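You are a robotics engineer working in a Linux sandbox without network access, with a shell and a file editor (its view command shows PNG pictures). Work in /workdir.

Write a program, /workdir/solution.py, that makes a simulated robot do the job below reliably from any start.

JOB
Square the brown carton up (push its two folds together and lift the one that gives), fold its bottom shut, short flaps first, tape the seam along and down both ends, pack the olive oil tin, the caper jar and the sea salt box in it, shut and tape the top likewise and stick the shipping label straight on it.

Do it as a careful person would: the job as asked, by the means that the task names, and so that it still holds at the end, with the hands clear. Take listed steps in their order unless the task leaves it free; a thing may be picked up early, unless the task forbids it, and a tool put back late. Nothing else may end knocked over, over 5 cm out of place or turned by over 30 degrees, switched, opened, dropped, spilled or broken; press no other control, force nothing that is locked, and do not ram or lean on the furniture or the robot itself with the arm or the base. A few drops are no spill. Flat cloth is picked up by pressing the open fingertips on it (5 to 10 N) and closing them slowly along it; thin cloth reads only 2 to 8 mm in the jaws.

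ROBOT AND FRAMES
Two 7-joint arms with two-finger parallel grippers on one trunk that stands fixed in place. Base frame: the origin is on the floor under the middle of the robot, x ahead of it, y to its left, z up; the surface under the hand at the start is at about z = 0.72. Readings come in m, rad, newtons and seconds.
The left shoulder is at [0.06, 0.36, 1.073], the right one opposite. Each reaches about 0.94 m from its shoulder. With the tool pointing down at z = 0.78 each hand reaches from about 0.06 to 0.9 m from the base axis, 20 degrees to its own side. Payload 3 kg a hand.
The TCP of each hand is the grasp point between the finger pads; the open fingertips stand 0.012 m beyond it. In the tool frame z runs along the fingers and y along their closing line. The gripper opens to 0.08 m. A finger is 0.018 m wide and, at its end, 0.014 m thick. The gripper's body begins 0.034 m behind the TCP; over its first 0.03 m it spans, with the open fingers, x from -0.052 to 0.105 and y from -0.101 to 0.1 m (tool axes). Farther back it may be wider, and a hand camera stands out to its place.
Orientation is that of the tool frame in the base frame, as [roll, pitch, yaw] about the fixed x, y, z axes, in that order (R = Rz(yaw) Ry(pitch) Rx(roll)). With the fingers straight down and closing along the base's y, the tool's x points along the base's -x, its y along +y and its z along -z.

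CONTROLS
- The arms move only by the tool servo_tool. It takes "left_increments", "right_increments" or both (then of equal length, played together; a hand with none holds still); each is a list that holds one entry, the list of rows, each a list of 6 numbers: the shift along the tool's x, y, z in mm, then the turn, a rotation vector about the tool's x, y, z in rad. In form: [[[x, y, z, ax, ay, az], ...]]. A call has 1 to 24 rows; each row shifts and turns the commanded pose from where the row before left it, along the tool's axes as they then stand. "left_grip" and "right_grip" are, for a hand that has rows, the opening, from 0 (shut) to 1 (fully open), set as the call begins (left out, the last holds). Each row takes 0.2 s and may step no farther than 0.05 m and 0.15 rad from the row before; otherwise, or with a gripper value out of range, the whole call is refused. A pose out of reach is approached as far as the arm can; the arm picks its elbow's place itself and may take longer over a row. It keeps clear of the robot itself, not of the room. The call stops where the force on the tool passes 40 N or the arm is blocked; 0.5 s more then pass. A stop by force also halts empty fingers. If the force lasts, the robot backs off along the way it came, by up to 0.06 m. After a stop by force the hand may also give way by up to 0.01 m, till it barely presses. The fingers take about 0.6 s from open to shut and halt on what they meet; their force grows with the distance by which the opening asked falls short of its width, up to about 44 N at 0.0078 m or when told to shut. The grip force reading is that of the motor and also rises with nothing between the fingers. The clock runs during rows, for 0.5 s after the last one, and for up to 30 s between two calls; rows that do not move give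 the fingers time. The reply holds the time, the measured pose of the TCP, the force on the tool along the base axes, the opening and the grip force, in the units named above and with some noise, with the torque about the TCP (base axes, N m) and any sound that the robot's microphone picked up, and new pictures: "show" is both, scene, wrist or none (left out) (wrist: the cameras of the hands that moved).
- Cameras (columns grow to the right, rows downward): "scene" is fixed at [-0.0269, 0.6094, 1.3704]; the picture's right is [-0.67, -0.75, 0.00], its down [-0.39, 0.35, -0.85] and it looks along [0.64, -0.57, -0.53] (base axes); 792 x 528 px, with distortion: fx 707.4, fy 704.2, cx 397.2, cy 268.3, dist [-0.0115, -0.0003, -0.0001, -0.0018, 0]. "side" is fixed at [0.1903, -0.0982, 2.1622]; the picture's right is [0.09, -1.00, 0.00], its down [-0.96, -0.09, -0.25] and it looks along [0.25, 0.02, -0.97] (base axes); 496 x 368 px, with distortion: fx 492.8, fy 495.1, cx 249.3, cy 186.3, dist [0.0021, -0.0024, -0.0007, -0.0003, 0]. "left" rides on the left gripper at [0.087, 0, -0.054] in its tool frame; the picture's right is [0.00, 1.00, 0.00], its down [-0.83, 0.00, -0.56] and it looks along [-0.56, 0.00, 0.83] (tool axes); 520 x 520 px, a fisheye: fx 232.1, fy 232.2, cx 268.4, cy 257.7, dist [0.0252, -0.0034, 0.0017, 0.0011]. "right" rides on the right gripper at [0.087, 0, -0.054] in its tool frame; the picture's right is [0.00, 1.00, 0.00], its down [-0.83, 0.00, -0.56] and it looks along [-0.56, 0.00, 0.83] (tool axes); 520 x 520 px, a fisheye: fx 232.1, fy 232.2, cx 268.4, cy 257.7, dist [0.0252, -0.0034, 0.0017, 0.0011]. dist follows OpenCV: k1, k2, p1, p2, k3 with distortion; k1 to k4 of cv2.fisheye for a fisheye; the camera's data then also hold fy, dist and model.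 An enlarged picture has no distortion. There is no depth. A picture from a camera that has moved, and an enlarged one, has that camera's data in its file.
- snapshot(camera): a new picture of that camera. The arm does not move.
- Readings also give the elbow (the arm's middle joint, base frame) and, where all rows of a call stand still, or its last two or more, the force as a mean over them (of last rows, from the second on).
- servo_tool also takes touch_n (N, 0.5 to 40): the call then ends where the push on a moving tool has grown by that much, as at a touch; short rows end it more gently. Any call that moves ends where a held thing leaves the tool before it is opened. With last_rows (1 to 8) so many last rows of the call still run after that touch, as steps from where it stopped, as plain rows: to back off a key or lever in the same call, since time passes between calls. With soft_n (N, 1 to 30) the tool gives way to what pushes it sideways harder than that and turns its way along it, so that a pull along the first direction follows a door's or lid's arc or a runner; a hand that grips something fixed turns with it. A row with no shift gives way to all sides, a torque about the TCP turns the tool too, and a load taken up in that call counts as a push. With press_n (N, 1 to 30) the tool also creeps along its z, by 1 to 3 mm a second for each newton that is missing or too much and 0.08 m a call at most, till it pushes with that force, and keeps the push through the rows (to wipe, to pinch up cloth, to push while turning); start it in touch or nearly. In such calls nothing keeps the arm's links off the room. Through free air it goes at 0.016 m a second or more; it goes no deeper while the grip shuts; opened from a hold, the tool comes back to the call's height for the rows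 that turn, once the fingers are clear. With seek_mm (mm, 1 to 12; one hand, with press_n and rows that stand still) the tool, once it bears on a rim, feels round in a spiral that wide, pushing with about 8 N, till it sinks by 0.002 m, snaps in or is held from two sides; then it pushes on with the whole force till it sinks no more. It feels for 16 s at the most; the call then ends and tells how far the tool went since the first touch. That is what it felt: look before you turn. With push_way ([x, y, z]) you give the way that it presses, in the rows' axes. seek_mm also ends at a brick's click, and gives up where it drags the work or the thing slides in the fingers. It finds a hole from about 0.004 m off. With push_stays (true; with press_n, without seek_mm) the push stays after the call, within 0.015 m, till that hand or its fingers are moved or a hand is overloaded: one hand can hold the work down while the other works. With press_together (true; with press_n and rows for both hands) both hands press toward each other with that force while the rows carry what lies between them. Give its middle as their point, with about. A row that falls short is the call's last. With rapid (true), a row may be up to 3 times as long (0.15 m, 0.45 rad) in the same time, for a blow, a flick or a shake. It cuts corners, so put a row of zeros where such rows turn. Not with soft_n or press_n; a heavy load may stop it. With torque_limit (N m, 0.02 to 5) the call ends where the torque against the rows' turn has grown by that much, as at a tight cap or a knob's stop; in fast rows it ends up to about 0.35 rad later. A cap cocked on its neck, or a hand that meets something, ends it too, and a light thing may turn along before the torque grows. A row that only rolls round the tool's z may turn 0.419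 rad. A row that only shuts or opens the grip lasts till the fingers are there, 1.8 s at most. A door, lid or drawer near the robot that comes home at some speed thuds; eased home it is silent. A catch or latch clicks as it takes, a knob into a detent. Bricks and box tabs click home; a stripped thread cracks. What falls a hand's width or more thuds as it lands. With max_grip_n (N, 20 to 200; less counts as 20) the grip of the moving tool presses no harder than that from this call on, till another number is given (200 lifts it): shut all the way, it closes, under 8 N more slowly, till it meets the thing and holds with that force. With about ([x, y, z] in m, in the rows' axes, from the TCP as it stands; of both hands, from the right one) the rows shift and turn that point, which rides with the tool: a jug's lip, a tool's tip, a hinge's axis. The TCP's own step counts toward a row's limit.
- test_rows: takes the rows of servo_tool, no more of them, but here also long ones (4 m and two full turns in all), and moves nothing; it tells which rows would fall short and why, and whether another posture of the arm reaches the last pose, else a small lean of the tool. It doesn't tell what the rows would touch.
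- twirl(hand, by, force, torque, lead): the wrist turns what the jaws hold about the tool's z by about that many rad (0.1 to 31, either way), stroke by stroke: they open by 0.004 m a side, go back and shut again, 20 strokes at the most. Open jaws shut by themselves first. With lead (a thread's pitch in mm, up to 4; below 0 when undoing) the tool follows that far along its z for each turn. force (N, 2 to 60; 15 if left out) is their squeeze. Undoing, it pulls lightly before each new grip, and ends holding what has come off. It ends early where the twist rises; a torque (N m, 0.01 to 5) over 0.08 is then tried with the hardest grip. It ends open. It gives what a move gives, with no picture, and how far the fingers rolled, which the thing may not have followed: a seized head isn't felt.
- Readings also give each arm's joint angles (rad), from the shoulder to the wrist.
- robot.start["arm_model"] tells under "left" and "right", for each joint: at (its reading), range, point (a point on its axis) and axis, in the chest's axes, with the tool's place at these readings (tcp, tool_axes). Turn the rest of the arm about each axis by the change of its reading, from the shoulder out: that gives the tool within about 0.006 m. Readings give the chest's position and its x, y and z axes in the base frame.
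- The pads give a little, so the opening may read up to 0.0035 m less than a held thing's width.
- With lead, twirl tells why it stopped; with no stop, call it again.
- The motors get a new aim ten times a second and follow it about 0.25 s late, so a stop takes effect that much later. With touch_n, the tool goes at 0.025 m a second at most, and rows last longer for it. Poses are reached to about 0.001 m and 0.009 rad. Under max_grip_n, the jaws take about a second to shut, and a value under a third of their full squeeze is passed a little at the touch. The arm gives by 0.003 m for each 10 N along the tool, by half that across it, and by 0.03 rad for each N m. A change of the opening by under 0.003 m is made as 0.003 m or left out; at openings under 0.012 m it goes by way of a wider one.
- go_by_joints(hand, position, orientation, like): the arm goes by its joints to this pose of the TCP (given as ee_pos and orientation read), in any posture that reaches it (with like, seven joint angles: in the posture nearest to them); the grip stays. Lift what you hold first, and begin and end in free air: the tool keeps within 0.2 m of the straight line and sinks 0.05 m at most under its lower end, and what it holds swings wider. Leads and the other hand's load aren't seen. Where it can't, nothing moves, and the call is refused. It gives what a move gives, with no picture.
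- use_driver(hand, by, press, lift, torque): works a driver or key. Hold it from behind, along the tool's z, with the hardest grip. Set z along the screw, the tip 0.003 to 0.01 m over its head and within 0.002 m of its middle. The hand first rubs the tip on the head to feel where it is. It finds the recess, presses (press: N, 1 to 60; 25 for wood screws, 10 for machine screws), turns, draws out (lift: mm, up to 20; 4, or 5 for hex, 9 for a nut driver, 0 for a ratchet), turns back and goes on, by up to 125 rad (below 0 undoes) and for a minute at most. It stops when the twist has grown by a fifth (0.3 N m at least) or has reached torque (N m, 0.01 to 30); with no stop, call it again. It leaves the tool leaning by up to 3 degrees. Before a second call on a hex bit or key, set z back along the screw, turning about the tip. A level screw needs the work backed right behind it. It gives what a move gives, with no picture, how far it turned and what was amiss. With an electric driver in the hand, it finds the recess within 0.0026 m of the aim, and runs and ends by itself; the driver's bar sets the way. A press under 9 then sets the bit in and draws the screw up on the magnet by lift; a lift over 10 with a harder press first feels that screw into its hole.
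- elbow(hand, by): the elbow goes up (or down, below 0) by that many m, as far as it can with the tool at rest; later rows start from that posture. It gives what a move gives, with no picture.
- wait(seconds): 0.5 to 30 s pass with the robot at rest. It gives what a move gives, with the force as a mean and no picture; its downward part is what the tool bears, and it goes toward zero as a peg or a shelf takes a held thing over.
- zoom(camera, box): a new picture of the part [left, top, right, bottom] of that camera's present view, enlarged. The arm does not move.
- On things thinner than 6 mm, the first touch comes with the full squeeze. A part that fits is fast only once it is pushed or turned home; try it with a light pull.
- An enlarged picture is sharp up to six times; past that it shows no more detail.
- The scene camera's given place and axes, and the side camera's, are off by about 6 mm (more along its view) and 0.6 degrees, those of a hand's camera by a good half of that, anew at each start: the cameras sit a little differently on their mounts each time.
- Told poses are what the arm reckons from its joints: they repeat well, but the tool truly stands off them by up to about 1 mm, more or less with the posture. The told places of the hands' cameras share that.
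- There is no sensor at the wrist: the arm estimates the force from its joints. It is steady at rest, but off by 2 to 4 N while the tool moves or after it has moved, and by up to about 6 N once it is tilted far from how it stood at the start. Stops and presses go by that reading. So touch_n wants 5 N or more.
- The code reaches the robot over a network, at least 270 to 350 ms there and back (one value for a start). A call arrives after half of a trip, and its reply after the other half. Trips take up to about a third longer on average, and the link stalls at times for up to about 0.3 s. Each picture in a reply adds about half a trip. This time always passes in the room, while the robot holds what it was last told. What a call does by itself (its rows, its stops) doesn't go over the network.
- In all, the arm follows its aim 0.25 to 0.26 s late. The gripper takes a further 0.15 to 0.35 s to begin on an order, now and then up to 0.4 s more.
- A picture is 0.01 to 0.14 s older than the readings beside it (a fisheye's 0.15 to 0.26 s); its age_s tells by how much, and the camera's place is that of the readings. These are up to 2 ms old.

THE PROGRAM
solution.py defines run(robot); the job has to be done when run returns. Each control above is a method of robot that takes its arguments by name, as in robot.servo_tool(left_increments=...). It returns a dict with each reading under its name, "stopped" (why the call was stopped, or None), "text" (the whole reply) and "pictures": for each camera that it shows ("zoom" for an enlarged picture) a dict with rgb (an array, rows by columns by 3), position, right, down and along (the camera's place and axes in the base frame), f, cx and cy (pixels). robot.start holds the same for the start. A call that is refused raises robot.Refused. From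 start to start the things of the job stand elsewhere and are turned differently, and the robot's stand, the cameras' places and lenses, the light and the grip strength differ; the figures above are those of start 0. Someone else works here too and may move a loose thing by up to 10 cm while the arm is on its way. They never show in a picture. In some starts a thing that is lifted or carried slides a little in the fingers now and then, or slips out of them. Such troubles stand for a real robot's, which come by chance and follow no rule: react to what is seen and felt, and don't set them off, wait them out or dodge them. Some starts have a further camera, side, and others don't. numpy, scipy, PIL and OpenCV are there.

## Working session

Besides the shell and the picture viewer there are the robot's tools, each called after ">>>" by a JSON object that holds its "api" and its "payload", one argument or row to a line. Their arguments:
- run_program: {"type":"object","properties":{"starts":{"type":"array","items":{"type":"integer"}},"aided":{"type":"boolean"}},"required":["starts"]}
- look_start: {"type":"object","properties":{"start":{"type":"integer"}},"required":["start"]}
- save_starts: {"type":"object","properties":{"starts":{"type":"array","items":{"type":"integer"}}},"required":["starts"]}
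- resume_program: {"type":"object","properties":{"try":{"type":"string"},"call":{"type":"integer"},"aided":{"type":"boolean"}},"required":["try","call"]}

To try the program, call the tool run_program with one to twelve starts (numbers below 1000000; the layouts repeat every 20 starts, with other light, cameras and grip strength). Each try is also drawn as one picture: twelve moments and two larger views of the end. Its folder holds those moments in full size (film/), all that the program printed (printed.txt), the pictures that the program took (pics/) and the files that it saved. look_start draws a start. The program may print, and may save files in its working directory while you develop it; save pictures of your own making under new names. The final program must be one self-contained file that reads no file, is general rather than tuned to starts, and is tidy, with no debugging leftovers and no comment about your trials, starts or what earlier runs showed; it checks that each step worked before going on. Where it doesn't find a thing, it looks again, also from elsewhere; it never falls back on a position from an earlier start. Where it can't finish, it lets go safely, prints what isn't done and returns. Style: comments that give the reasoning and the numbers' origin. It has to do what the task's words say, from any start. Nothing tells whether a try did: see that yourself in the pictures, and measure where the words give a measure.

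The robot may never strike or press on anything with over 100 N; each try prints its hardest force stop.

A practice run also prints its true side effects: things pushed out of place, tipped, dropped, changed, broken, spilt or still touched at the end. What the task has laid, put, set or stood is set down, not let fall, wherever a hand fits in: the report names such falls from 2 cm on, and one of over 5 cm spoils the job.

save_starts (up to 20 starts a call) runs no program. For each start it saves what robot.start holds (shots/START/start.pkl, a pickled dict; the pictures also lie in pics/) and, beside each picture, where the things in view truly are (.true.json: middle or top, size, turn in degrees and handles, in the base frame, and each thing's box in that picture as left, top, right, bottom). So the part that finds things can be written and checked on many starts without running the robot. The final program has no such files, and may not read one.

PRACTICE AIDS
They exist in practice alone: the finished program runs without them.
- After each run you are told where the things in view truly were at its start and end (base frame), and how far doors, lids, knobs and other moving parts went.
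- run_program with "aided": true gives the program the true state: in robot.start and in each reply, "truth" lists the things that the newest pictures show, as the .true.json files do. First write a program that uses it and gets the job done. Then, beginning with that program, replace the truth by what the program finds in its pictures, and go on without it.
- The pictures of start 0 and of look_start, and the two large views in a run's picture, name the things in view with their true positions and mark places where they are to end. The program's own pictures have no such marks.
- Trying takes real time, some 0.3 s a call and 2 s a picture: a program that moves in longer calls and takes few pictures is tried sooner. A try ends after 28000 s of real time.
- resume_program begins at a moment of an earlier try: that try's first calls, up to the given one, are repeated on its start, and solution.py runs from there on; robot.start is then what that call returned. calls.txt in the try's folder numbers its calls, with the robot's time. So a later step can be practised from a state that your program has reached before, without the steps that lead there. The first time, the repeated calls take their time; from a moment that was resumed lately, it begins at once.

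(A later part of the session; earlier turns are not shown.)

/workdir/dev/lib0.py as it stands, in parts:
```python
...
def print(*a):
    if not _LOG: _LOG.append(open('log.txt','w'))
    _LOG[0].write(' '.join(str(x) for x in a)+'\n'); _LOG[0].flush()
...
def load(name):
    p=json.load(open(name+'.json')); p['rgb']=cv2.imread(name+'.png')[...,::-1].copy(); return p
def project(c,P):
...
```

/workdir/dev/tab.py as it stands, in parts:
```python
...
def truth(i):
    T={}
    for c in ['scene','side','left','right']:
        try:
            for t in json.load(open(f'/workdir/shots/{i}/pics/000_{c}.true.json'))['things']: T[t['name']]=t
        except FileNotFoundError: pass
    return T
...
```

```bash
cd /workdir/dev; cat lib0.py; cat lib1.py; cat mk.sh L M
```

```text
import numpy as np, cv2, json, math
from scipy.spatial.transform import Rotation as Rot
np.set_printoptions(precision=4, suppress=True, linewidth=150)
_LOG=[]
def print(*a):
    if not _LOG: _LOG.append(open('log.txt','w'))
    _LOG[0].write(' '.join(str(x) for x in a)+'\n'); _LOG[0].flush()
def A(*a): return np.array(a, float)
def fm(v,k=0): return '('+','.join(f'{x:.{k}f}' for x in v)+')'
def unit(v): v=np.asarray(v,float); return v/np.linalg.norm(v)
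def rot(axis, deg): return Rot.from_rotvec(unit(axis)*np.radians(deg)).as_matrix()
X,Y,Z=np.eye(3)
def frame(z, x):
    z=unit(z); x=unit(np.asarray(x,float)-z*np.dot(x,z)); return np.c_[x,np.cross(z,x),z]
DOWN=frame(-Z,-X)
def down(yaw): return rot(Z,yaw)@DOWN
class Abort(Exception): pass
def run(robot):
    try: main(Bot(robot))
    except Abort: print('ABORT')
class Bot:
    def __init__(s, robot):
        s.r=robot; s.last={}; s.truth={}; s.cmd={}; s.n=-1
        s.take(robot.start)
        if 'left_ee_pos' not in s.last: s.take(robot.wait(seconds=0.5))
        for h in ('left','right'): s.cmd[h]=s.pose(h)
    def take(s, r):
        s.n+=1
        s.last.update({k:v for k,v in r.items() if k not in('pictures',)})
        for t in r.get('truth',[]) or []: s.truth[t['name']]=t
        return r
    def pose(s,h): return np.array(s.last[h+'_ee_pos']), Rot.from_euler('xyz',s.last[h+'_orientation']).as_matrix()
    def force(s,h): return np.array(s.last[h+'_contact_force'])
    def q(s,h): return np.array(s.last[h+'_joint angles'])
    def rows(s,h,poses):
        p,R=s.cmd[h]; out=[]
        for p2,R2 in poses:
            out.append([*(R.T@(p2-p)*1000), *Rot.from_matrix(R.T@R2).as_rotvec()]); p,R=p2,R2
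        return [[float(v) for v in r] for r in out]
    def move(s, left=None, right=None, step=0.045, turn=0.14, gl=None, gr=None, hold=0, tag='', ok=False, **kw):
        ways={h:(w if isinstance(w,list) else [w]) for h,w in (('left',left),('right',right)) if w is not None}
        n=max(len(w) for w in ways.values())
        ways={h:w+[w[-1]]*(n-len(w)) for h,w in ways.items()}
        cur={h:s.cmd[h] for h in ways}; P={h:[] for h in ways}
        for i in range(n):
            k=1; seg={}
            for h in ways:
                p,R=ways[h][i]; p=np.asarray(p,float); p0,R0=cur[h]
                if R is None: R=R0
                rv=Rot.from_matrix(R0.T@R).as_rotvec(); seg[h]=(p0,R0,p,rv); cur[h]=(p,R)
                k=max(k,math.ceil(np.linalg.norm(p-p0)/step-1e-6),math.ceil(np.linalg.norm(rv)/turn-1e-6))
            for h,(p0,R0,p,rv) in seg.items():
                P[h]+=[(p0+(p-p0)*j/k,R0@Rot.from_rotvec(rv*j/k).as_matrix()) for j in range(1,k+1)]
        for h in P: P[h]+=[P[h][-1]]*hold
        N=len(next(iter(P.values()))); show=kw.pop('show',None)
        for a in range(0,N,24):
            args=dict(kw)
            for h in P: args[h+'_increments']=[s.rows(h,P[h][a:a+24])]
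            if gl is not None: args['left_grip']=gl/0.08
            if gr is not None: args['right_grip']=gr/0.08
            if show and a+24>=N: args['show']=show
            r=s.take(s.r.servo_tool(**args))
            for h in P: s.cmd[h]=P[h][a:a+24][-1]
            if a+24<N: s.say('',[],r)
            if r['stopped'] or 'press_n' in kw or 'soft_n' in kw or 'out of reach' in r['text']:
                if r['stopped']: print('  STOP',r['stopped'][:95])
                for h in P: s.cmd[h]=s.pose(h)
                if r['stopped'] or 'out of reach' in r['text']: break
        bad=(r['stopped'] and 'touch_n' not in kw) or 'out of reach' in r['text']
        s.say(tag,list(P) if tag or bad else [],r)
        if bad and not ok:
            s.state('abort',('scene',),name='z'); print({h:s.q(h) for h in P}); raise Abort()
        return r
    def say(s,tag,hs,r=None):
        for h in hs:
            p,R=s.pose(h); e=(p-s.cmd[h][0])*1000; ea=np.degrees(Rot.from_matrix(R@s.cmd[h][1].T).as_rotvec())
            print(f"#{s.n} {tag} {h[0]} p{fm(p*1000,0)} e{fm(e,0)} a{np.linalg.norm(ea):.1f} F{fm(s.force(h),1)} o{s.last[h+'_opening']*1000:.1f}")
        if r is not None:
            ex=[l for l in r['text'].split('\n') if not l.startswith(('clock','left_','right_','chest','stop')) and 'joints allow' not in l]
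            if ex: print('   ',s.n,ex,*([fm(s.q(h),2) for h in s.cmd] if 'leant' in r['text'] else []))
    def grip(s,h,w,**kw):
        return s.move(**{h:s.cmd[h], 'g'+h[0]:w},**kw)
    def zoom(s,cam,box,name=None):
        p=s.take(s.r.zoom(camera=cam,box=[int(b) for b in box]))['pictures']['zoom']
        if name: save(p,name)
        return p
    def snap(s,cam,name=None):
        p=s.take(s.r.snapshot(camera=cam))['pictures'][cam]
        if name: save(p,name)
        return p
    def state(s,tag='',cams=('scene',),name=None):
        s.truth={}
        for c in cams: s.snap(c,name and name+'_'+c)
        t=s.truth.get('brown carton'); o=f'   [{tag}] '
        if t: o+=f"C{fm(np.array(t['centre'])*1000)} yaw{t['yaw']} tilt{t['tilt']} "
        for k in sorted(s.truth):
            if 'now' in s.truth[k] and 'carton' in k and abs(s.truth[k]['now'])>0.5: o+=''.join(w[0] if w!='back' else 'k' for w in k.split()[2:])+f"={s.truth[k]['now']:.1f} "
        print(o)
def save(p,name):
    cv2.imwrite(name+'.png',p['rgb'][...,::-1])
    json.dump({k:(np.asarray(v).tolist()) for k,v in p.items() if k!='rgb'},open(name+'.json','w'))
def load(name):
    p=json.load(open(name+'.json')); p['rgb']=cv2.imread(name+'.png')[...,::-1].copy(); return p
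def project(c,P):
    P=np.asarray(P,float); v=(P-np.array(c['position']))@np.array([c['right'],c['down'],c['along']]).T
    x,y,z=v[...,0],v[...,1],v[...,2]; m=c.get('model')
    if m=='fisheye':
        r=np.hypot(x,y)+1e-12; t=np.arctan2(r,z); k=c['dist']; d=t*(1+k[0]*t**2+k[1]*t**4+k[2]*t**6+k[3]*t**8); x,y=x/r*d,y/r*d
    else:
        x,y=x/z,y/z
        if m=='radial':
            k1,k2,p1,p2,k3=c['dist']; r2=x*x+y*y; g=1+k1*r2+k2*r2**2+k3*r2**3
            x,y=x*g+2*p1*x*y+p2*(r2+2*x*x), y*g+p1*(r2+2*y*y)+2*p2*x*y
    return np.stack([c['f']*x+c['cx'],c.get('fy',c['f'])*y+c['cy']],-1)
def rays(c,uv):
    uv=np.asarray(uv,float); x=(uv[...,0]-c['cx'])/c['f']; y=(uv[...,1]-c['cy'])/c.get('fy',c['f'])
    if c.get('model')=='fisheye':
        d=np.hypot(x,y)+1e-12; t=d.copy(); k=c['dist']
        for _ in range(8): t=d/(1+k[0]*t**2+k[1]*t**4+k[2]*t**6+k[3]*t**8)
        v=np.stack([x/d*np.sin(t),y/d*np.sin(t),np.cos(t)],-1)
    else: v=np.stack([x,y,np.ones_like(x)],-1)
    v=v@np.array([c['right'],c['down'],c['along']]); return v/np.linalg.norm(v,axis=-1,keepdims=True)
def onz(c,uv,z):
    v=rays(c,uv); o=np.array(c['position']); return o+v*((z-o[2])/v[...,2])[...,None]
CAM=A(0.087,0,-0.054); CAMA=A(-0.562,0,0.827)
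def campose(pos, along, xhint):
    """tool pose that puts the hand camera at pos looking along; xhint ~ tool x"""
    C=frame(along,xhint); R=C@frame(CAMA,X).T
    return np.asarray(pos)-R@CAM, R
T=0.72
def fingerpts(w):
    return np.array([[x,s*(w/2+y),z] for s in (1,-1) for x,y,z in [(a,b,0.012) for a in (-.009,.009) for b in (0,.014)]])
def touch(R,P,n,w=0.0):
    """TCP position at which the fingertips' foremost point along -n lies at P"""
    F=fingerpts(w)@R.T; m=F.mean(0); return P-m+n*(m@n-(F@n).min())
def cartonpose(b):
    t=b.truth; f=np.array(t['brown carton']['centre']); k=np.array(t['brown carton back wall']['centre'])
    return (f+k)/2, t['brown carton']['yaw']
def touch1(R,P,n,w,toward):
    """like touch, with only the finger that lies toward the given direction"""
    F=fingerpts(w); s=np.sign(R[:,1]@toward); F=F[F[:,1]*s>0]@R.T; m=F.mean(0); return P-m+n*(m@n-(F@n).min())
def up(P,z): return (P[0]+Z*z,P[1])
ROLLER=A(0.225,-0.032,0); TG=A(0.03,0,0.002); G0=np.c_[-Z,X,-Y]
def gunpose(P,lean,C):
    Gw=C@rot(Y,-lean)@G0
    return P+Gw@(TG-ROLLER),Gw@DOWN
def swing(z):
    a=np.cross(-Z,z); s=np.linalg.norm(a)
    return np.eye(3) if s<1e-9 else rot(a,np.degrees(np.arctan2(s,-z[2])))
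def twist(h,R):
    M=swing(R[:,2]).T@R@DOWN.T; mid=60 if h=='right' else -80
    return (np.degrees(np.arctan2(M[1,0],M[0,0]))-mid+180)%360-180+mid
def route(h,a,c):
    (p0,R0),(p1,R1)=a,c; t0,t1=twist(h,R0),twist(h,R1)
    s0,s1=[Rot.from_matrix(swing(R[:,2])).as_rotvec() for R in (R0,R1)]
    n=int((abs(t1-t0)+np.degrees(np.linalg.norm(s1-s0)))/7.5)+1
    return [(p0+(p1-p0)*k,Rot.from_rotvec(s0+(s1-s0)*k).as_matrix()@down(t0+(t1-t0)*k)) for k in np.linspace(0,1,n+1)[1:]]
def go(b,h,*poses,**kw):
    way=[]; a=b.cmd[h]
    for c in poses: way+=route(h,a,c); a=c
    return b.move(**{h:way},**kw)
def shift(P,d): return (P[0]+d,P[1])
TH=0.0037; FL=0.0705
class Box:
    def __init__(s,c,yaw,top): s.o=A(c[0],c[1],top); s.C=rot(Z,yaw); s.yaw=yaw
    def at(s,*p): return s.o+s.C@A(*p)
def locate(b,top,name=None,cams=('scene','left')):
    b.state('loc',cams,name=name); c,yaw=cartonpose(b); return Box(c,(yaw+60)%180-60,top)
def short_pose(k,s,al,back=0,lean=25):
    C=k.C; r=np.interp(al,[0,90,120,150,160],[.055,.055,.05,.044,.043])
    R=C@rot(Y,s*lean)@frame(-Z,-s*Y); n=C@rot(Y,-s*al)@(s*X); u=C@rot(Y,-s*al)@Z
    return touch1(R,k.at(s*0.105,s*0.01,-.004)+n*(TH+back)+u*r,n,0.08,-s*C[:,0]),R
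def fold_short(b,k,amax,a0=0):
    S=lambda s,*a:short_pose(k,s,*a)
    go(b,'left',up(S(-1,a0,0.04),0.12),gl=0.08); go(b,'right',shift(up(S(1,a0,0.04),0.12),A(0.05,-0.15,0)),up(S(1,a0,0.04),0.12),gr=0.08)
    b.move(left=S(-1,a0,0.03),right=S(1,a0,0.03))
    b.move(left=S(-1,a0),right=S(1,a0),step=0.005)
    for xs in (np.arange(a0+3,31,3),np.arange(35,amax+1,5)):
        r=b.move(left=[S(-1,x) for x in xs],right=[S(1,x) for x in xs],hold=2,tag='short'); b.state(cams=('left',))
        if r['stopped']: break
    xs=np.arange(amax-5,49,-8)
    b.move(left=[S(-1,x,0.002) for x in xs]+[up(S(-1,50),0.1)],right=[S(1,x,0.002) for x in xs]+[up(S(1,50),0.1)])
def edge(k,s,be,lift=0):
    C=k.C; lam=np.interp(be,[0,25,45,80],[20,35,35,55]); d=np.interp(be,[0,15,40,70,90],[.004,.004,.002,.001,.002])
    R=C@rot(X,-s*lam)@frame(-Z,s*Y); n=C@rot(X,s*be)@(s*Y); u=C@rot(X,s*be)@Z
    p=k.at(0,s*0.07,0)+n*TH+u*FL
    p=p-R@A(0,0,0.012) if be+lam<90 else p-u*np.interp(be,[55,80],[0.009,0.016])-R@A(0.009,0,0.012)
    return p+Z*(lift-d),R
def fold_long(b,k):
    C=k.C; y=C[:,1]; R=C@rot(X,-8)@frame(-Z,Y)
    hold=lambda z:(touch(R,k.at(0,0.028,z),Z,0.08),R)
    go(b,'right',shift(edge(k,-1,0,0.1),-y*0.14),gr=0.06)
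    go(b,'left',hold(0.12),gl=0.08); b.move(left=hold(0.05),step=0.02); b.move(left=hold(-0.008),step=0.005,tag='hold')
    b.move(right=[shift(edge(k,-1,0,0.02),-y*0.05),edge(k,-1,0,0.015)]); b.move(right=edge(k,-1,0),step=0.003)
    b.move(right=[edge(k,-1,x) for x in np.arange(2,39,2)],hold=2,tag='B38'); b.state(cams=('left',))
    b.move(left=[hold(0.07),shift(hold(0.12),y*0.04)],step=0.02)
    b.move(left=edge(k,1,0,0.012),gl=0.06); b.move(left=edge(k,1,0),step=0.003)
    b.move(left=[edge(k,1,x) for x in np.arange(2,39,2)],hold=2,tag='A38'); b.state(cams=('left',))
    xs=np.arange(41,93,3)
    b.move(left=[edge(k,1,x) for x in xs],right=[edge(k,-1,x) for x in xs],hold=2,tag='shut')
    xs=np.arange(85,44,-8)
    b.move(left=[edge(k,1,x,0.004) for x in xs]+[shift(edge(k,1,45,0.1),y*0.06)],right=[edge(k,-1,x,0.004) for x in xs]+[shift(edge(k,-1,45,0.1),-y*0.06)])
def gun_grip(og,yaw):
    G=rot(Z,yaw); return og+G@TG,G@DOWN
def take_gun(b,P):
    go(b,'right',up(P,0.3),up(P,0.06),gr=0.05); b.move(right=P,step=0.02); b.grip('right',0,hold=3,tag='gun')
    b.move(right=up(P,0.04),step=0.01); b.move(right=up(P,0.36),step=0.03)
def put_gun(b,P):
    go(b,'right',up(P,0.36),step=0.03,turn=0.1); b.move(right=up(P,0.02),step=0.03); b.move(right=P,step=0.004,hold=1,tag='gun down')
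    b.grip('right',0.05,hold=2); b.move(right=up(P,0.3))
def tape_start(b,k):
    C=k.C; E=0.1087; r=0.012
    g=lambda x,z,lean:gunpose(k.at(x,0,z+TH),lean,C)
    Rl=C@rot(Y,-25)@frame(-Z,-X); P=lambda z:(touch(Rl,k.at(-0.085,0,TH+z),Z,0.05),Rl)
    go(b,'right',(b.cmd['right'][0]+A(0.12,0,0),g(0,0,0)[1]),turn=0.1,step=0.03,tag='work')
    go(b,'left',P(0.12),gl=0.05); b.move(left=P(0.06),step=0.02); b.move(left=P(-0.006),step=0.005,hold=2,tag='holdboth')
    go(b,'right',shift(g(E+0.04,0.09,-10),-C[:,1]*0.15),g(E+0.04,0.09,-10),turn=0.1,step=0.03,tag='work')
    b.move(right=g(E+r+0.012,-0.055,-10),step=0.02)
    b.move(right=g(E+r-0.007,-0.055,-10),step=0.003,hold=2,tag='on')
    b.move(right=[g(E+r-0.007,0,-10)]+[g(E+(r-0.006)*np.cos(a),(r-0.004)*np.sin(a),-10+10*np.sin(a)) for a in np.linspace(0,np.pi/2,6)]+[g(0.05,r-0.004,0)],step=0.005,hold=2,tag='top')
    b.state(cams=('left',))
    b.move(left=P(0.06),step=0.01)
    Rl=C@rot(X,-40)@frame(-Z,Y); H=lambda z:(touch(Rl,k.at(0,0.055,TH+z),Z,0.08),Rl)
    go(b,'left',shift(P(0.08),C[:,1]*0.15),shift(H(0.06),C[:,1]*0.06),H(0.015),gl=0.08); b.move(left=H(-0.004),step=0.003,hold=2,tag='side')
    b.move(right=[g(-0.04,r-0.004,15),g(-E,r-0.004,40)],step=0.008,tag='edge')
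    b.move(right=[g(-E-(r-0.006)*np.sin(a),(r-0.004)*np.cos(a),40+4*np.sin(a)) for a in np.linspace(0,np.pi/2,6)]+[g(-E-r+0.006,-0.055,44)],step=0.004,hold=2,tag='leg'); print(b.q('right'))
    return g
def flap_pinch(k,s,x=0.0,lift=0):
    return k.at(x,s*(0.07+TH/2),FL-0.018+lift),k.C@DOWN
def shift_by_flap(b,h,k,k2,s):
    go(b,h,flap_pinch(k,s,0,0.1),**{'g'+h[0]:0.04}); b.move(**{h:flap_pinch(k,s)},step=0.02); b.grip(h,0,hold=2,tag='pinch')
    b.move(**{h:flap_pinch(k2,s,0,0.001)},step=0.015,turn=0.08,hold=1,tag='moved'); b.grip(h,0.04,hold=1); b.move(**{h:flap_pinch(k2,s,0,0.1)})
import re
def probe(b,left=None,right=None):
    ways={h:w for h,w in (('left',left),('right',right)) if w is not None}
    n=max(len(w) for w in ways.values()); ways={h:w+[w[-1]]*(n-len(w)) for h,w in ways.items()}
    return b.r.test_rows(**{h+'_increments':[b.rows(h,w)] for h,w in ways.items()})
def look_end(b,k,s,name):
    C=k.C; cp=k.at(s*0.22,0.10,0.03); V=campose(cp,k.at(s*0.11,0,-0.04)-cp,C@A(0,0,-1))
    go(b,'left',(V[0]+C@A(0,0.1,0.08),V[1]),V); b.zoom('left',[130,130,390,390],name)
#!/bin/bash
# usage: mk.sh file1 file2 ... -> solution.py
cd /workdir/dev; cat "$@" > ../solution.py
#!/bin/bash
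d=$(ls -d /workdir/runs/* | sort -V | tail -1); echo $d; cat $d/log.txt | cut -c1-${1:-200}; tail -5 $d/printed.txt 2>/dev/null
#!/usr/bin/env python3
"""M cols width names... : montage of pictures of the last run -> /tmp/a.jpg"""
import sys,glob,cv2,numpy as np,os,re
ds=sorted(glob.glob('/workdir/runs/*'),key=lambda d:int(os.path.basename(d).split('_')[0]))
d=ds[-1]; a=sys.argv[1:]
if a[0].startswith('@'): d=[x for x in ds if int(os.path.basename(x).split('_')[0])==int(a[0][1:])][0]; a=a[1:]
n,w=int(a[0]),int(a[1]); fs=[]
for p in a[2:]: fs+=sorted(glob.glob(os.path.join(d,p+'.png')))
ims=[]
for f in fs:
    i=cv2.imread(f); i=cv2.resize(i,(w,int(w*i.shape[0]/i.shape[1])),interpolation=cv2.INTER_AREA)
    cv2.putText(i,os.path.basename(f)[:-4],(4,16),0,0.5,(0,255,255),1,cv2.LINE_AA); ims.append(i)
rows=[]
for k in range(0,len(ims),n):
    r=ims[k:k+n]; h=max(i.shape[0] for i in r)
    r=np.hstack([np.pad(i,((0,h-i.shape[0]),(0,0),(0,0))) for i in r]); rows.append(np.pad(r,((0,0),(0,n*w-r.shape[1]),(0,0))))
cv2.imwrite('/tmp/a.jpg',np.vstack(rows),[1,90])
```

```bash
cd /workdir/dev; for f in e8.py e10.py e26.py e30.py e31.py aik.py s6.py tab.py; do echo "=== $f"; cat $f; done
```

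```text
=== e8.py
T=0.72
def run(robot):
    b=Bot(robot)
    t=b.truth['brown carton']; c=np.array(t['centre']); c[2]=T
    C=rot(Z,t['yaw']+90)
    def tip(side,lean,y,z,dx=0):
        R=C@rot(X,-side*lean)@frame(-Z,side*Y)
        return c+C@A(dx,y,z)-R@A(-0.009,0,0.012),R
    L=lambda d,z=0: tip(1,8,0.105-d,0.003+z); R=lambda d,z=0: tip(-1,8,-0.245+d,0.009+z)
    b.move(left=L(-0.01,0.1),right=R(-0.006,0.1),gl=0.05,gr=0.05)
    b.move(left=L(-0.01),right=R(-0.006),step=0.01,tag='down')
    b.move(left=L(0.011),right=R(0.011),step=0.002,hold=2)
    b.move(left=L(0.011),right=R(0.011,0.015),step=0.002,hold=2)
    def pre(a): return np.interp(a,[8,14,25,60,90,125],[0.011,0.006,0.003,0.002,0.001,0.0])
    def both(th,sh):
        phi=max(0,th-62); lam=np.interp(th,[30,62],[8,14])
        a=np.radians(th-phi); f=np.radians(phi); p=pre(th)
        yl=-0.105+0.21*np.cos(f)+sh; zl=0.21*np.sin(f)
        yr=-0.105-0.14*np.cos(a)+sh; zr=0.14*np.sin(a)
        return tip(1,lam,yl+0.003*np.sin(np.radians(th))-p,zl+0.003-0.003*np.sin(f)), tip(-1,np.interp(th,[20,60],[8,0]),yr+p-0.004*np.sin(np.radians(min(th,90))),zr+0.004-0.005*np.sin(a))
    def go(ths,tag,sh):
        w=[both(x,s) for x,s in zip(ths,np.interp(ths,[10,60],[0,sh]))]
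        b.move(left=[x[0] for x in w],right=[x[1] for x in w],hold=2,tag=tag); b.state(tag,name=tag)
    go(np.arange(10,63,2),'a062',-0.07)
    go(np.arange(64,123,3),'a122',-0.07); go(np.arange(119,61,-3),'b062',-0.07)
    l,r=b.cmd['left'],b.cmd['right']
    b.move(left=(l[0]+A(0,0.02,0.01),l[1]),right=(r[0]+A(0,-0.03,-0.005),r[1]),step=0.004,tag='rel')
    b.move(left=(l[0]+A(0,0.2,0.25),l[1]),right=(r[0]+A(0,-0.03,0.08),r[1]),tag='away'); b.state('away',('scene','right'),name='c')
    def drag(th1,over,tag):
        t=b.truth['brown carton']; c=np.array(t['centre']); c[2]=T; C=rot(Z,t['yaw']+90)
        th0=[b.truth[k]['now'] for k in ('brown carton left wall','brown carton right wall') if k in b.truth][0]
        Rr=C@frame(-Z,-Y)
        def P(th,d): return c+C@A(0,-0.105+0.02-0.14*np.cos(np.radians(th)),0.0074+0.14*np.sin(np.radians(th))+0.012-d),Rr
        b.move(right=P(th0,-0.02)); b.move(right=P(th0,0),step=0.004)
        ths=np.r_[np.arange(th0+2,th1,3),th1]
        b.move(right=[P(x,over) for x in ths],hold=2,tag=tag); b.state(tag,('scene','right'),name=tag)
        b.move(right=[P(x,np.interp(x,[90,120],[-0.002,0])) for x in np.arange(th1,84,-3)]+[P(84,-0.05)]); b.state(tag+'r',('scene','right'))
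    drag(121,0.002,'d121'); drag(121,0.002,'e121'); drag(150,0.002,'f150'); drag(172,0.002,'g172')
=== e10.py
T=0.72
def run(robot):
    b=Bot(robot)
    l,r=b.cmd['left'],b.cmd['right']
    b.move(left=(l[0]+A(0,0.05,0.25),l[1]),right=(r[0]+A(0,-0.03,0.15),r[1]))
    b.move(right=(A(0.55,-0.55,1.1),down(0)))
    P=A(0.418,-0.25,0.846)
    R=rot(Z,-20)@frame(X,Y)
    b.move(left=[(A(0.35,-0.1,1.05),rot(Y,50)@R),(P-A(0.06,0,-0.05),R),(P-A(0.05,0,0),R)],gl=0.04,tag='pre'); b.state('pre',('scene','left'),name='a')
    b.move(left=(P,R),step=0.02,tag='at')
    b.grip('left',0,hold=3,tag='grip'); b.state('grip',name='b')
    b.move(left=(P+A(0,0.02,0.08),R),step=0.02,hold=3,tag='lift'); b.state('lift',name='c')
    b.move(left=(A(0.55,-0.2,1.0),rot(Y,90)@R),step=0.02,turn=0.1,hold=3,tag='tip'); b.state('tip',name='d')
    R2=rot(Z,90)@rot(Y,90)@R
    b.move(left=(A(0.50,-0.13,0.97),R2),step=0.02,turn=0.1,hold=3,tag='yaw'); b.state('yaw',name='e')
    b.move(left=(A(0.50,-0.13,T+0.241-0.022+0.001),R2),step=0.004,hold=3,tag='set'); b.state('set',name='f')
    b.grip('left',0.03,hold=3,tag='open'); b.state('open',name='g')
    print(b.truth)
=== e26.py
def main(b):
    k=locate(b,0.892); print(k.o,k.yaw)
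    for h,y in (('left',0.1),('right',-0.45)):
        p,R=b.cmd[h]; go(b,h,(A(p[0],p[1],1.08),R))
    go(b,'right',(A(0.55,-0.5,1.1),down(0)))
    shift_by_flap(b,'left',k,Box((0.49,-0.2),24,0.892),1)
    k=locate(b,0.892,'a'); print(k.o,k.yaw)
    fold_long(b,k); k=locate(b,0.892,'b'); print(k.o,k.yaw)
    P=gun_grip(A(0.463,-0.509,0.749)+rot(Z,10)@A(0.007,0,0),10); take_gun(b,P)
    g=tape_start(b,k); b.state('leg',('scene','left'),name='c')
    E=0.1087; r=0.012
    for th in (34,26,18,10,2):
        b.move(right=g(-E-max(r,-0.018*np.sin(np.radians(th))+0.024*np.cos(np.radians(th)))+0.006,-0.055,th),turn=0.03,hold=2,tag=f'cut{th}')
    b.move(right=g(-E-0.05,-0.055,2),step=0.004,hold=2,tag='off'); b.state('off',('scene','left'),name='d')
=== e30.py
def main(b):
    k=Box((0.49,-0.198),24,0.892); C=k.C; E=0.1087; r=0.012
    g=lambda x,z,lean:gunpose(k.at(x,0,z+TH),lean,C)
    b.cmd['left']=up(b.cmd['left'],-0.005)
    Rl=C@rot(Y,-25)@frame(-Z,-X); P=lambda z:(touch(Rl,k.at(-0.085,0,TH+z),Z,0.05),Rl)
    b.move(right=[g(E+0.04,0.02,-25),g(E+r+0.012,-0.045,-25)],step=0.02,hold=2,tag='near')
    b.move(right=g(E+r-0.009,-0.045,-25),step=0.003,hold=2,tag='on')
    for z in (-0.03,-0.015,0): b.move(right=g(E+r-0.009,z,-25),step=0.004,hold=2,tag='up')
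    b.move(right=[g(E+(r-0.008)*np.cos(a),(r-0.004)*np.sin(a),-25+15*np.sin(a)) for a in np.linspace(0,np.pi/2,6)],step=0.005,hold=2,tag='corner')
    b.move(right=g(0.05,r-0.004,0),step=0.005,hold=2,tag='top')
    b.move(left=P(0.06),step=0.01)
    Rs=C@rot(X,-40)@frame(-Z,Y); H=lambda z:(touch(Rs,k.at(0,0.055,TH+z),Z,0.08),Rs)
    go(b,'left',shift(P(0.08),C[:,1]*0.15),shift(H(0.06),C[:,1]*0.06),H(0.015),gl=0.08); b.move(left=H(-0.008),step=0.003,hold=2,tag='side')
    b.move(right=[g(-0.04,r-0.004,15),g(-E+0.01,r-0.004,30)],step=0.008,hold=2,tag='edge')
    b.move(right=[g(-E-r*0.5,r-0.005,40),g(-E-r-0.004,0.002,55),g(-E-r-0.004,-0.006,55)],step=0.004,hold=2,tag='round')
    b.move(right=g(-E-r+0.005,-0.008,55),step=0.003,hold=2,tag='in')
    for z in (-0.025,-0.05,-0.072):
        b.move(right=g(-E-r+0.005,z,55),step=0.004,hold=2,tag='leg')
    print(b.q('right'))
    for th in (50,46,42,38):
        b.move(right=g(-E-r+0.005,-0.072,th),turn=0.03,hold=2,tag=f'cut{th}')
    b.move(right=g(-E-0.05,-0.072,45),step=0.004,hold=2,tag='off'); b.state('off')
    b.move(right=[g(-E-0.05,0.05,30),shift(g(-E,0.08,0),-C[:,1]*0.25)])
    b.move(left=H(0.05),step=0.02); look_end(b,k,-1,'a0'); b.move(left=shift(b.cmd['left'],C@A(0.05,0.12,0.1))); look_end(b,k,1,'a1')
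=== e31.py
def main(b):
    tr={}
    for i,(l,r) in enumerate([((0.55,0.10,1.2),(0.55,-0.40,1.2)),((0.62,0.02,1.08),(0.62,-0.36,1.08))]):
        x=b.move(left=(A(*l),DOWN),right=(A(*r),DOWN),hold=2,show='wrist')
        for h in ('left','right'): save(x['pictures'][h],f'v{i}_{h}')
        tr.update(b.truth)
    json.dump(tr,open('truth.json','w'))
=== aik.py
"""analytic IK (all postures) + capsule model, physical Franka conventions inside; q in reading conventions outside"""
from kin import *
print=builtins.print
SH={'right':A(0.06,-0.36,1.073),'left':A(0.06,0.36,1.073)}
def nrm(v): return v/np.linalg.norm(v,axis=-1,keepdims=True)
def dot(a,b): return (a*b).sum(-1)
def ang(a,b,ax): return np.arctan2(dot(np.cross(a,b),ax),dot(a,b))
LIM=ARM['right'].lim
L1=np.hypot(.316,.0825); L2=np.hypot(.384,.0825); B1=np.arctan2(.0825,.316); B2=np.arctan2(.0825,.384)
def sols(h,p,R,n=90):
    sg=1 if h=='right' else -1; lim=ARM[h].lim
    q7=np.linspace(lim[6,0],lim[6,1],n); z=R[:,2]; S=SH[h]
    th=-sg*q7
    x6=(-R[:,0])*np.cos(th)[:,None]+np.cross(z,-R[:,0])*np.sin(th)[:,None]   # from wrist point to flange axis
    Pw=p-0.207*z-0.088*x6; a6=np.cross(x6,z)
    d=np.linalg.norm(Pw-S,axis=1); u=(Pw-S)/d[:,None]
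    with np.errstate(invalid='ignore'):
        gw=np.arccos((d*d+L2*L2-L1*L1)/(2*d*L2)); gs=np.arccos((d*d+L1*L1-L2*L2)/(2*d*L1))
        g=gw+B2; up_=u-a6*dot(u,a6)[:,None]; m=np.linalg.norm(up_,axis=1); up_/=m[:,None]; e=np.arccos(np.cos(g)/m)
    out=[]
    for s in (1,-1):
        a5=up_*np.cos(e)[:,None]+s*np.cross(a6,up_)*np.sin(e)[:,None]
        v=-nrm(a5-u*dot(a5,u)[:,None]); a4=np.cross(v,u)
        t=gs+B1; a3=u*np.cos(t)[:,None]+v*np.sin(t)[:,None]; El=S+L1*(u*np.cos(gs)[:,None]+v*np.sin(gs)[:,None])
        q4=t+g; q6=ang(a5,np.broadcast_to(z,a5.shape),a6); q6=(q6+1.8)%(2*np.pi)-1.8; q5=ang(a4,a6,a5)
        for s2 in (1,-1):
            q2=s2*np.arccos(a3[:,2]); q1=np.arctan2(s2*a3[:,1],s2*a3[:,0]); a2=np.c_[-np.sin(q1),np.cos(q1),0*q1]; q3=ang(a2,a4,a3)
            q=np.c_[sg*q1,q2,sg*q3,q4,sg*q5,q6,q7]; out.append(np.c_[q,El])
    o=np.vstack(out); o=o[~np.isnan(o).any(1)]
    mg=np.minimum(o[:,:7]-lim[:,0],lim[:,1]-o[:,:7]).min(1)
    return o[mg>0,:7],o[mg>0,7:],mg[mg>0]
def caps(h,q):
    p,R,P,W=ARM[h].fk(q); sg=1 if h=='right' else -1; S=SH[h]; a3=sg*W[2]; a4=W[3]; a5=sg*W[4]; a6=W[5]; z=R[:,2]; w=P[4]; E=P[3]; x,y=R[:,0],R[:,1]
    f=p-0.207*z; bl=unit(-x+y) 
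    return dict(base=(S-Z*0.3,S-Z*0.1,.075),sh=(S-W[1]*.06,S+W[1]*.06,.06),upper=(S+a3*.1,S+a3*.25,.06),elbow=(E-a4*.06,E+a4*.06,.06),fore=(w-a5*.33,w-a5*.22,.06),
      strut=(w-a5*.2+a6*.07,w-a5*.05+a6*.085,.028),cheek=(w-a6*.0,w+a6*.075,.055),l6=(f-z*.035,f+z*.09,.048),
      hand=(p-z*.07-y*.075,p-z*.07+y*.075,.035),cam=(p+x*.087-z*.054,p+x*.035-z*.115,.02))
def segd(a,b,c,d):
    t=np.linspace(0,1,12)[:,None]; P=a+(b-a)*t; v=d-c; s=np.clip((P-c)@v/(v@v),0,1)[:,None]; return np.linalg.norm(P-c-s*v,axis=1).min()
def gap(ql,qr):
    Lc,Rc=caps('left',ql),caps('right',qr)
    return min((segd(*a[:2],*b[:2])-a[2]-b[2],i+'/'+j) for i,a in Lc.items() for j,b in Rc.items())
def selfgap(h,q):
    c=caps(h,q); return min((segd(*c[i][:2],*c[j][:2])-c[i][2]-c[j][2],i+'/'+j) for i in ('cheek','l6','hand','cam') for j in ('base','sh','upper'))
def best(h,p,R):
    q,E,m=sols(h,p,R)
    if not len(q): return None,-1
    i=np.argmax(E[:,2]+np.minimum(m,0.25)*0.5-0.002*np.abs(q[:,[0,2,4]]).sum(1)); return q[i],m[i]
if __name__=='__main__':
    for h in ARM:
        a=ARM[h]; p,R=a.fk(a.at)[:2]; q,E,m=sols(h,p,R,400); i=np.abs(q-a.at).sum(1).argmin(); print(q[i],a.at,len(q))
        q0=np.array([.3,.5,.4,2.2,.9,1.3,-.5]); p,R=a.fk(q0)[:2]; q,E,m=sols(h,p,R,400); i=np.abs(q-q0).sum(1).argmin(); print(q[i])
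=== s6.py
from s3 import *
def guncaps(P):
    Gw=P[1]@DOWN.T; o=P[0]-Gw@TG; at=lambda *v:o+Gw@A(*v)
    return dict(handle=(at(-.055,0,0),at(.06,0,0),.018),roll=(at(.119,.025,0),at(.121,.025,0),.058),nose=(at(.17,-.01,0),at(.225,-.032,0),.03))
def mind(Aa,Bb): return min((segd(*a[:2],*b[:2])-a[2]-b[2],i+'/'+j) for i,a in Aa.items() for j,b in Bb.items())
def ev(l,P):
    ql,ml=best('left',*l); qr,mr=best('right',*P)
    if ql is None or qr is None: return (-.099,'ik'),0
    Lc,Rc,Gc=caps('left',ql),caps('right',qr),guncaps(P); S=SH['right']
    own=dict(S=(S,S+Z*.001,.13),upper=Rc['upper'],base=Rc['base'])
    return min(mind(Lc,{**Rc,**Gc}),mind(own,{**Gc,'cam':Rc['cam'],'hand':Rc['hand']}),selfgap('right',qr)),min(ml,mr)
def both(k,x,lam,sg=-1):
    Rl=k.C@rot(Y,-lam)@frame(-Z,sg*X); return touch(Rl,k.at(x,0,TH),Z,0.05),Rl
if __name__=='__main__':
  k=Box((.49,-.198),24,.892); print(ev(both(k,-.085,25),g(k,E+r,-.045,-25)),ev(side(k),g(k,-E-r-.004,0,55)))
  for top in (0.892,0.821):
   for c in ((.46,-.2),(.5,-.2),(.5,-.13),(.54,-.2),(.5,-.27)):
    for yaw in (25,35,45,55):
        k=Box(c,yaw,top); s=f'{top} {c} {yaw} '
        for x,lam in ((-.085,25),(-.085,5),(-.05,0),(-.05,-15)):
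            o=min(ev(both(k,x,lam),P) for P in (g(k,E+r,-.035,-25),g(k,.06,r,-25))); s+=f'{o[0][0]*1000:4.0f} {o[0][1]:12s}{o[1]*100:3.0f}|'
        o=min(ev(side(k),P) for P in (g(k,-E-r,0,52),g(k,-E-r,-.07,52))); s+=f'| end {o[0][0]*1000:4.0f} {o[0][1]:12s}{o[1]*100:3.0f}'
        print(s)
=== tab.py
import json,pickle,numpy as np
def truth(i):
    T={}
    for c in ['scene','side','left','right']:
        try:
            for t in json.load(open(f'/workdir/shots/{i}/pics/000_{c}.true.json'))['things']: T[t['name']]=t
        except FileNotFoundError: pass
    return T
if __name__=='__main__':
  for i in range(20):
    T=truth(i); s=f'{i:2d} '
    for k,n in [('brown carton','C'),('red tape gun','G'),('shipping label','L'),('olive oil tin','T'),('caper jar','J'),('sea salt box','S'),('carton leaflet','F'),('black lid','B')]:
        t=T.get(k)
        s+= f"{n}({t['centre'][0]:.2f},{t['centre'][1]:+.2f},{t['yaw']:+4.0f}) " if t else n+'(      -        ) '
    print(s)
```

```bash
cd /workdir; ls runs/040_start5 runs/040_start5/* | head -60; python3 -c "
import json
t=json.load(open('runs/040_start5/truth.json'))
print(type(t))
for k,v in (t.items() if isinstance(t,dict) else enumerate(t)): print(k,v)
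"
```

```text
runs/040_start5/calls.txt
runs/040_start5/film.png
runs/040_start5/printed.txt
runs/040_start5/solution.py
runs/040_start5/truth.json
runs/040_start5/v0_left.json
runs/040_start5/v0_left.png
runs/040_start5/v0_right.json
runs/040_start5/v0_right.png
runs/040_start5/v1_left.json
runs/040_start5/v1_left.png
runs/040_start5/v1_right.json
runs/040_start5/v1_right.png

runs/040_start5:
calls.txt
film
film.png
pics
printed.txt
solution.py
truth.json
v0_left.json
v0_left.png
v0_right.json
v0_right.png
v1_left.json
v1_left.png
v1_right.json
v1_right.png

runs/040_start5/film:
00_0s.png
01_0s.png
02_0s.png
03_0s.png
04_0s.png
05_0s.png
06_5s.png
07_5s.png
08_5s.png
09_5s.png
10_5s.png
11_5s.png

runs/040_start5/pics:
000_left.json
000_left.png
000_right.json
000_right.png
000_scene.json
000_scene.png
000_side.json
000_side.png
001_left.json
001_left.png
001_right.json
001_right.png
002_left.json
002_left.png
<class 'dict'>
brown carton {'name': 'brown carton', 'centre': [0.518, -0.125, 0.722], 'size': [0.21, 0.101, 0.004], 'yaw': -90.0, 'tilt': 0, 'foot_top_z': [0.72, 0.723]}
olive oil tin {'name': 'olive oil tin', 'centre': [0.422, 0.16, 0.74], 'size': [0.133, 0.054, 0.04], 'yaw': -38.0, 'tilt': 0, 'foot_top_z': [0.72, 0.76]}
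brown carton inside {'name': 'brown carton inside', 'top': [0.473, -0.125, 0.793], 'size': [0.198, 0.128], 'yaw': -90.0}
caper jar {'name': 'caper jar', 'centre': [0.596, 0.136, 0.753], 'size': [0.052, 0.052, 0.065], 'yaw': -19.0, 'tilt': 0, 'foot_top_z': [0.72, 0.785]}
sea salt box {'name': 'sea salt box', 'centre': [0.755, 0.088, 0.74], 'size': [0.08, 0.054, 0.04], 'yaw': -99.0, 'tilt': 0, 'foot_top_z': [0.72, 0.76]}
shipping label {'name': 'shipping label', 'centre': [0.743, -0.045, 0.795], 'size': [0.076, 0.114, 0.0], 'yaw': -90.0, 'tilt': 0, 'foot_top_z': [0.794, 0.796]}
brown carton back top flap {'name': 'brown carton back top flap', 'centre': [0.604, -0.265, 0.731], 'handles': [[0.631, -0.265, 0.731]], 'moves': 'turns', 'axis': [0.0, 1.0, 0.0], 'pivot': [0.569, -0.265, 0.731], 'now': 0.0, 'shut_open': [90.0, 0.0]}
brown carton back wall {'name': 'brown carton back wall', 'centre': [0.518, -0.265, 0.731], 'moves': 'turns', 'axis': [-1.0, 0.0, 0.0], 'pivot': [0.518, -0.37, 0.729], 'now': 178.0, 'shut_open': [90.0, 0.0]}
brown carton front top flap {'name': 'brown carton front top flap', 'centre': [0.604, -0.125, 0.722], 'handles': [[0.632, -0.125, 0.722]], 'moves': 'turns', 'axis': [0.0, -1.0, 0.0], 'pivot': [0.569, -0.125, 0.722], 'now': 0.0, 'shut_open': [90.0, 0.0]}
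green lid {'name': 'green lid', 'centre': [0.513, 0.265, 0.732], 'size': [0.044, 0.044, 0.025], 'yaw': -90.0, 'tilt': 0, 'foot_top_z': [0.72, 0.745]}
brown carton right top flap {'name': 'brown carton right top flap', 'centre': [0.6, -0.3, 0.724], 'handles': [[0.628, -0.3, 0.724]], 'moves': 'turns', 'axis': [0.0, -1.0, 0.03], 'pivot': [0.565, -0.3, 0.724], 'now': -0.0, 'shut_open': [90.0, 0.0]}
brown carton left top flap {'name': 'brown carton left top flap', 'centre': [0.6, -0.09, 0.728], 'handles': [[0.628, -0.09, 0.728]], 'moves': 'turns', 'axis': [0.0, 1.0, -0.03], 'pivot': [0.565, -0.09, 0.728], 'now': 0.0, 'shut_open': [90.0, 0.0]}
blue lid {'name': 'blue lid', 'centre': [0.598, 0.265, 0.732], 'size': [0.044, 0.044, 0.025], 'yaw': -90.0, 'tilt': 0, 'foot_top_z': [0.72, 0.745]}
brown carton right wall {'name': 'brown carton right wall', 'centre': [0.518, -0.3, 0.724], 'moves': 'turns', 'axis': [-1.0, 0.0, 0.0], 'pivot': [0.518, -0.23, 0.723], 'now': 2.0, 'shut_open': [90.0, 0.0]}
brown carton left wall {'name': 'brown carton left wall', 'centre': [0.518, -0.09, 0.728], 'moves': 'turns', 'axis': [-1.0, 0.0, 0.0], 'pivot': [0.518, -0.16, 0.729], 'now': 2.0, 'shut_open': [90.0, 0.0]}
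black lid {'name': 'black lid', 'centre': [0.428, 0.265, 0.732], 'size': [0.044, 0.044, 0.025], 'yaw': -90.0, 'tilt': 0, 'foot_top_z': [0.72, 0.745]}
red tape gun {'name': 'red tape gun', 'centre': [0.552, -0.476, 0.749], 'size': [0.307, 0.125, 0.058], 'yaw': 10.0, 'tilt': 0, 'foot_top_z': [0.72, 0.778], 'handles': [[0.463, -0.51, 0.749]]}
label feeder {'name': 'label feeder', 'centre': [0.769, -0.045, 0.757], 'size': [0.12, 0.118, 0.075], 'yaw': -90.0, 'tilt': 0, 'foot_top_z': [0.72, 0.795]}
brown carton right bottom flap {'name': 'brown carton right bottom flap', 'centre': [0.435, -0.3, 0.724], 'handles': [[0.408, -0.278, 0.723]], 'moves': 'turns', 'axis': [0.0, 1.0, -0.03], 'pivot': [0.471, -0.3, 0.724], 'now': -0.0, 'shut_open': [90.0, 0.0]}
```

```bash
cd /workdir; dev/M @40 2 640 v0_left v0_right >/dev/null; python3 - <<'E'
import cv2,numpy as np
ims=[cv2.imread(f'runs/040_start5/{n}.png') for n in ('v0_left','v0_right','v1_left','v1_right')]
cv2.imwrite('/tmp/a.jpg',np.vstack([np.hstack(ims[:2]),np.hstack(ims[2:])]),[1,90])
E
```

```text
(no output)
```

View /tmp/a.jpg

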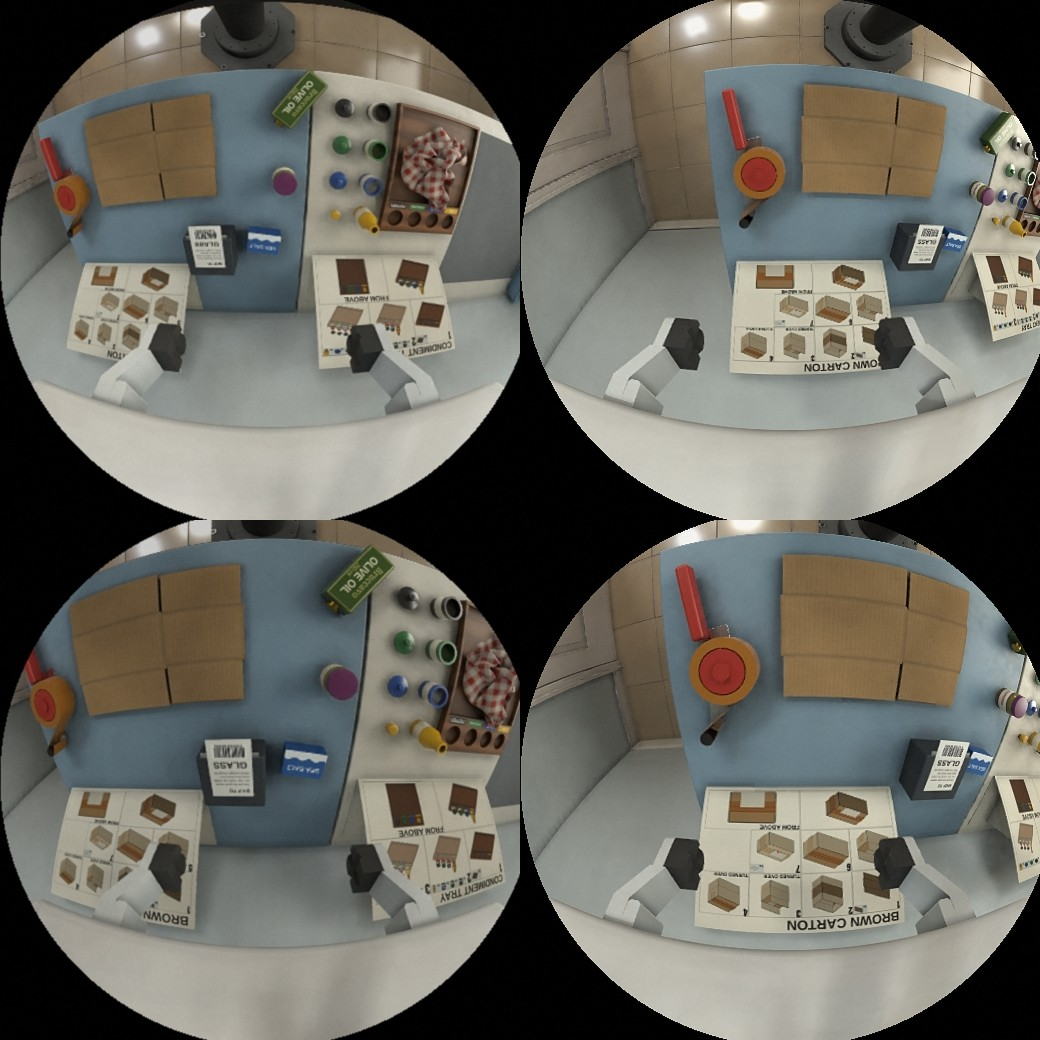

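View /workdir/start0/pics/000_scene.png

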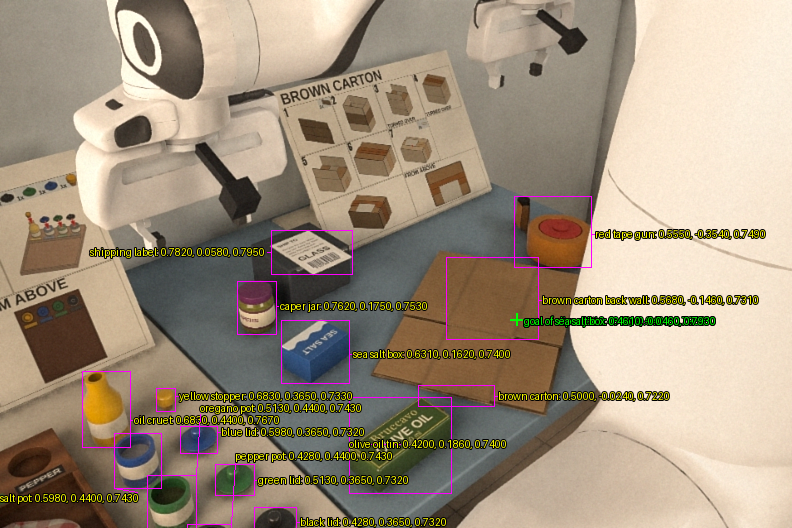

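```bash
cd /workdir/dev; cat > ortho.py <<'E'
exec(open('/workdir/dev/lib0.py').read())
import builtins,glob; print=builtins.print
def rundir(i): return glob.glob(f'/workdir/runs/04[01]_start{i}')[0]
def ortho(c,z,x0,x1,y0,y1,res):
    xs=np.arange(x1,x0,-res); ys=np.arange(y1,y0,-res)
    P=np.stack([*np.meshgrid(xs,ys,indexing='ij'),np.full((len(xs),len(ys)),z)],-1)
    uv=project(c,P).astype(np.float32)
    return cv2.remap(c['rgb'],uv[...,0],uv[...,1],cv2.INTER_LINEAR)
if __name__=='__main__':
    ims=[]
    for i in range(20):
        d=rundir(i); res=0.0028
        l=ortho(load(d+'/v0_left'),T,0.2,1.05,-0.72,0.4,res); r=ortho(load(d+'/v0_right'),T,0.2,1.05,-0.72,0.4,res)
        k=int((0.4+0.15)/res); o=np.hstack([l[:,:k],r[:,k:]])[...,::-1].copy()
        for x in np.arange(.3,1.01,.1):
            for y in np.arange(-.7,.41,.1): cv2.circle(o,(int((0.4-y)/res),int((1.05-x)/res)),1,(0,0,255) if abs(y)>.01 and abs(x-.5)>.01 else (0,255,255),-1)
        cv2.putText(o,str(i),(4,20),0,0.7,(0,0,255),2); ims.append(o)
    cv2.imwrite('/tmp/a.jpg',np.vstack([np.hstack(ims[k:k+4]) for k in range(0,20,4)]),[1,88])
E
python3 ortho.py
```

```text
(no output)
```

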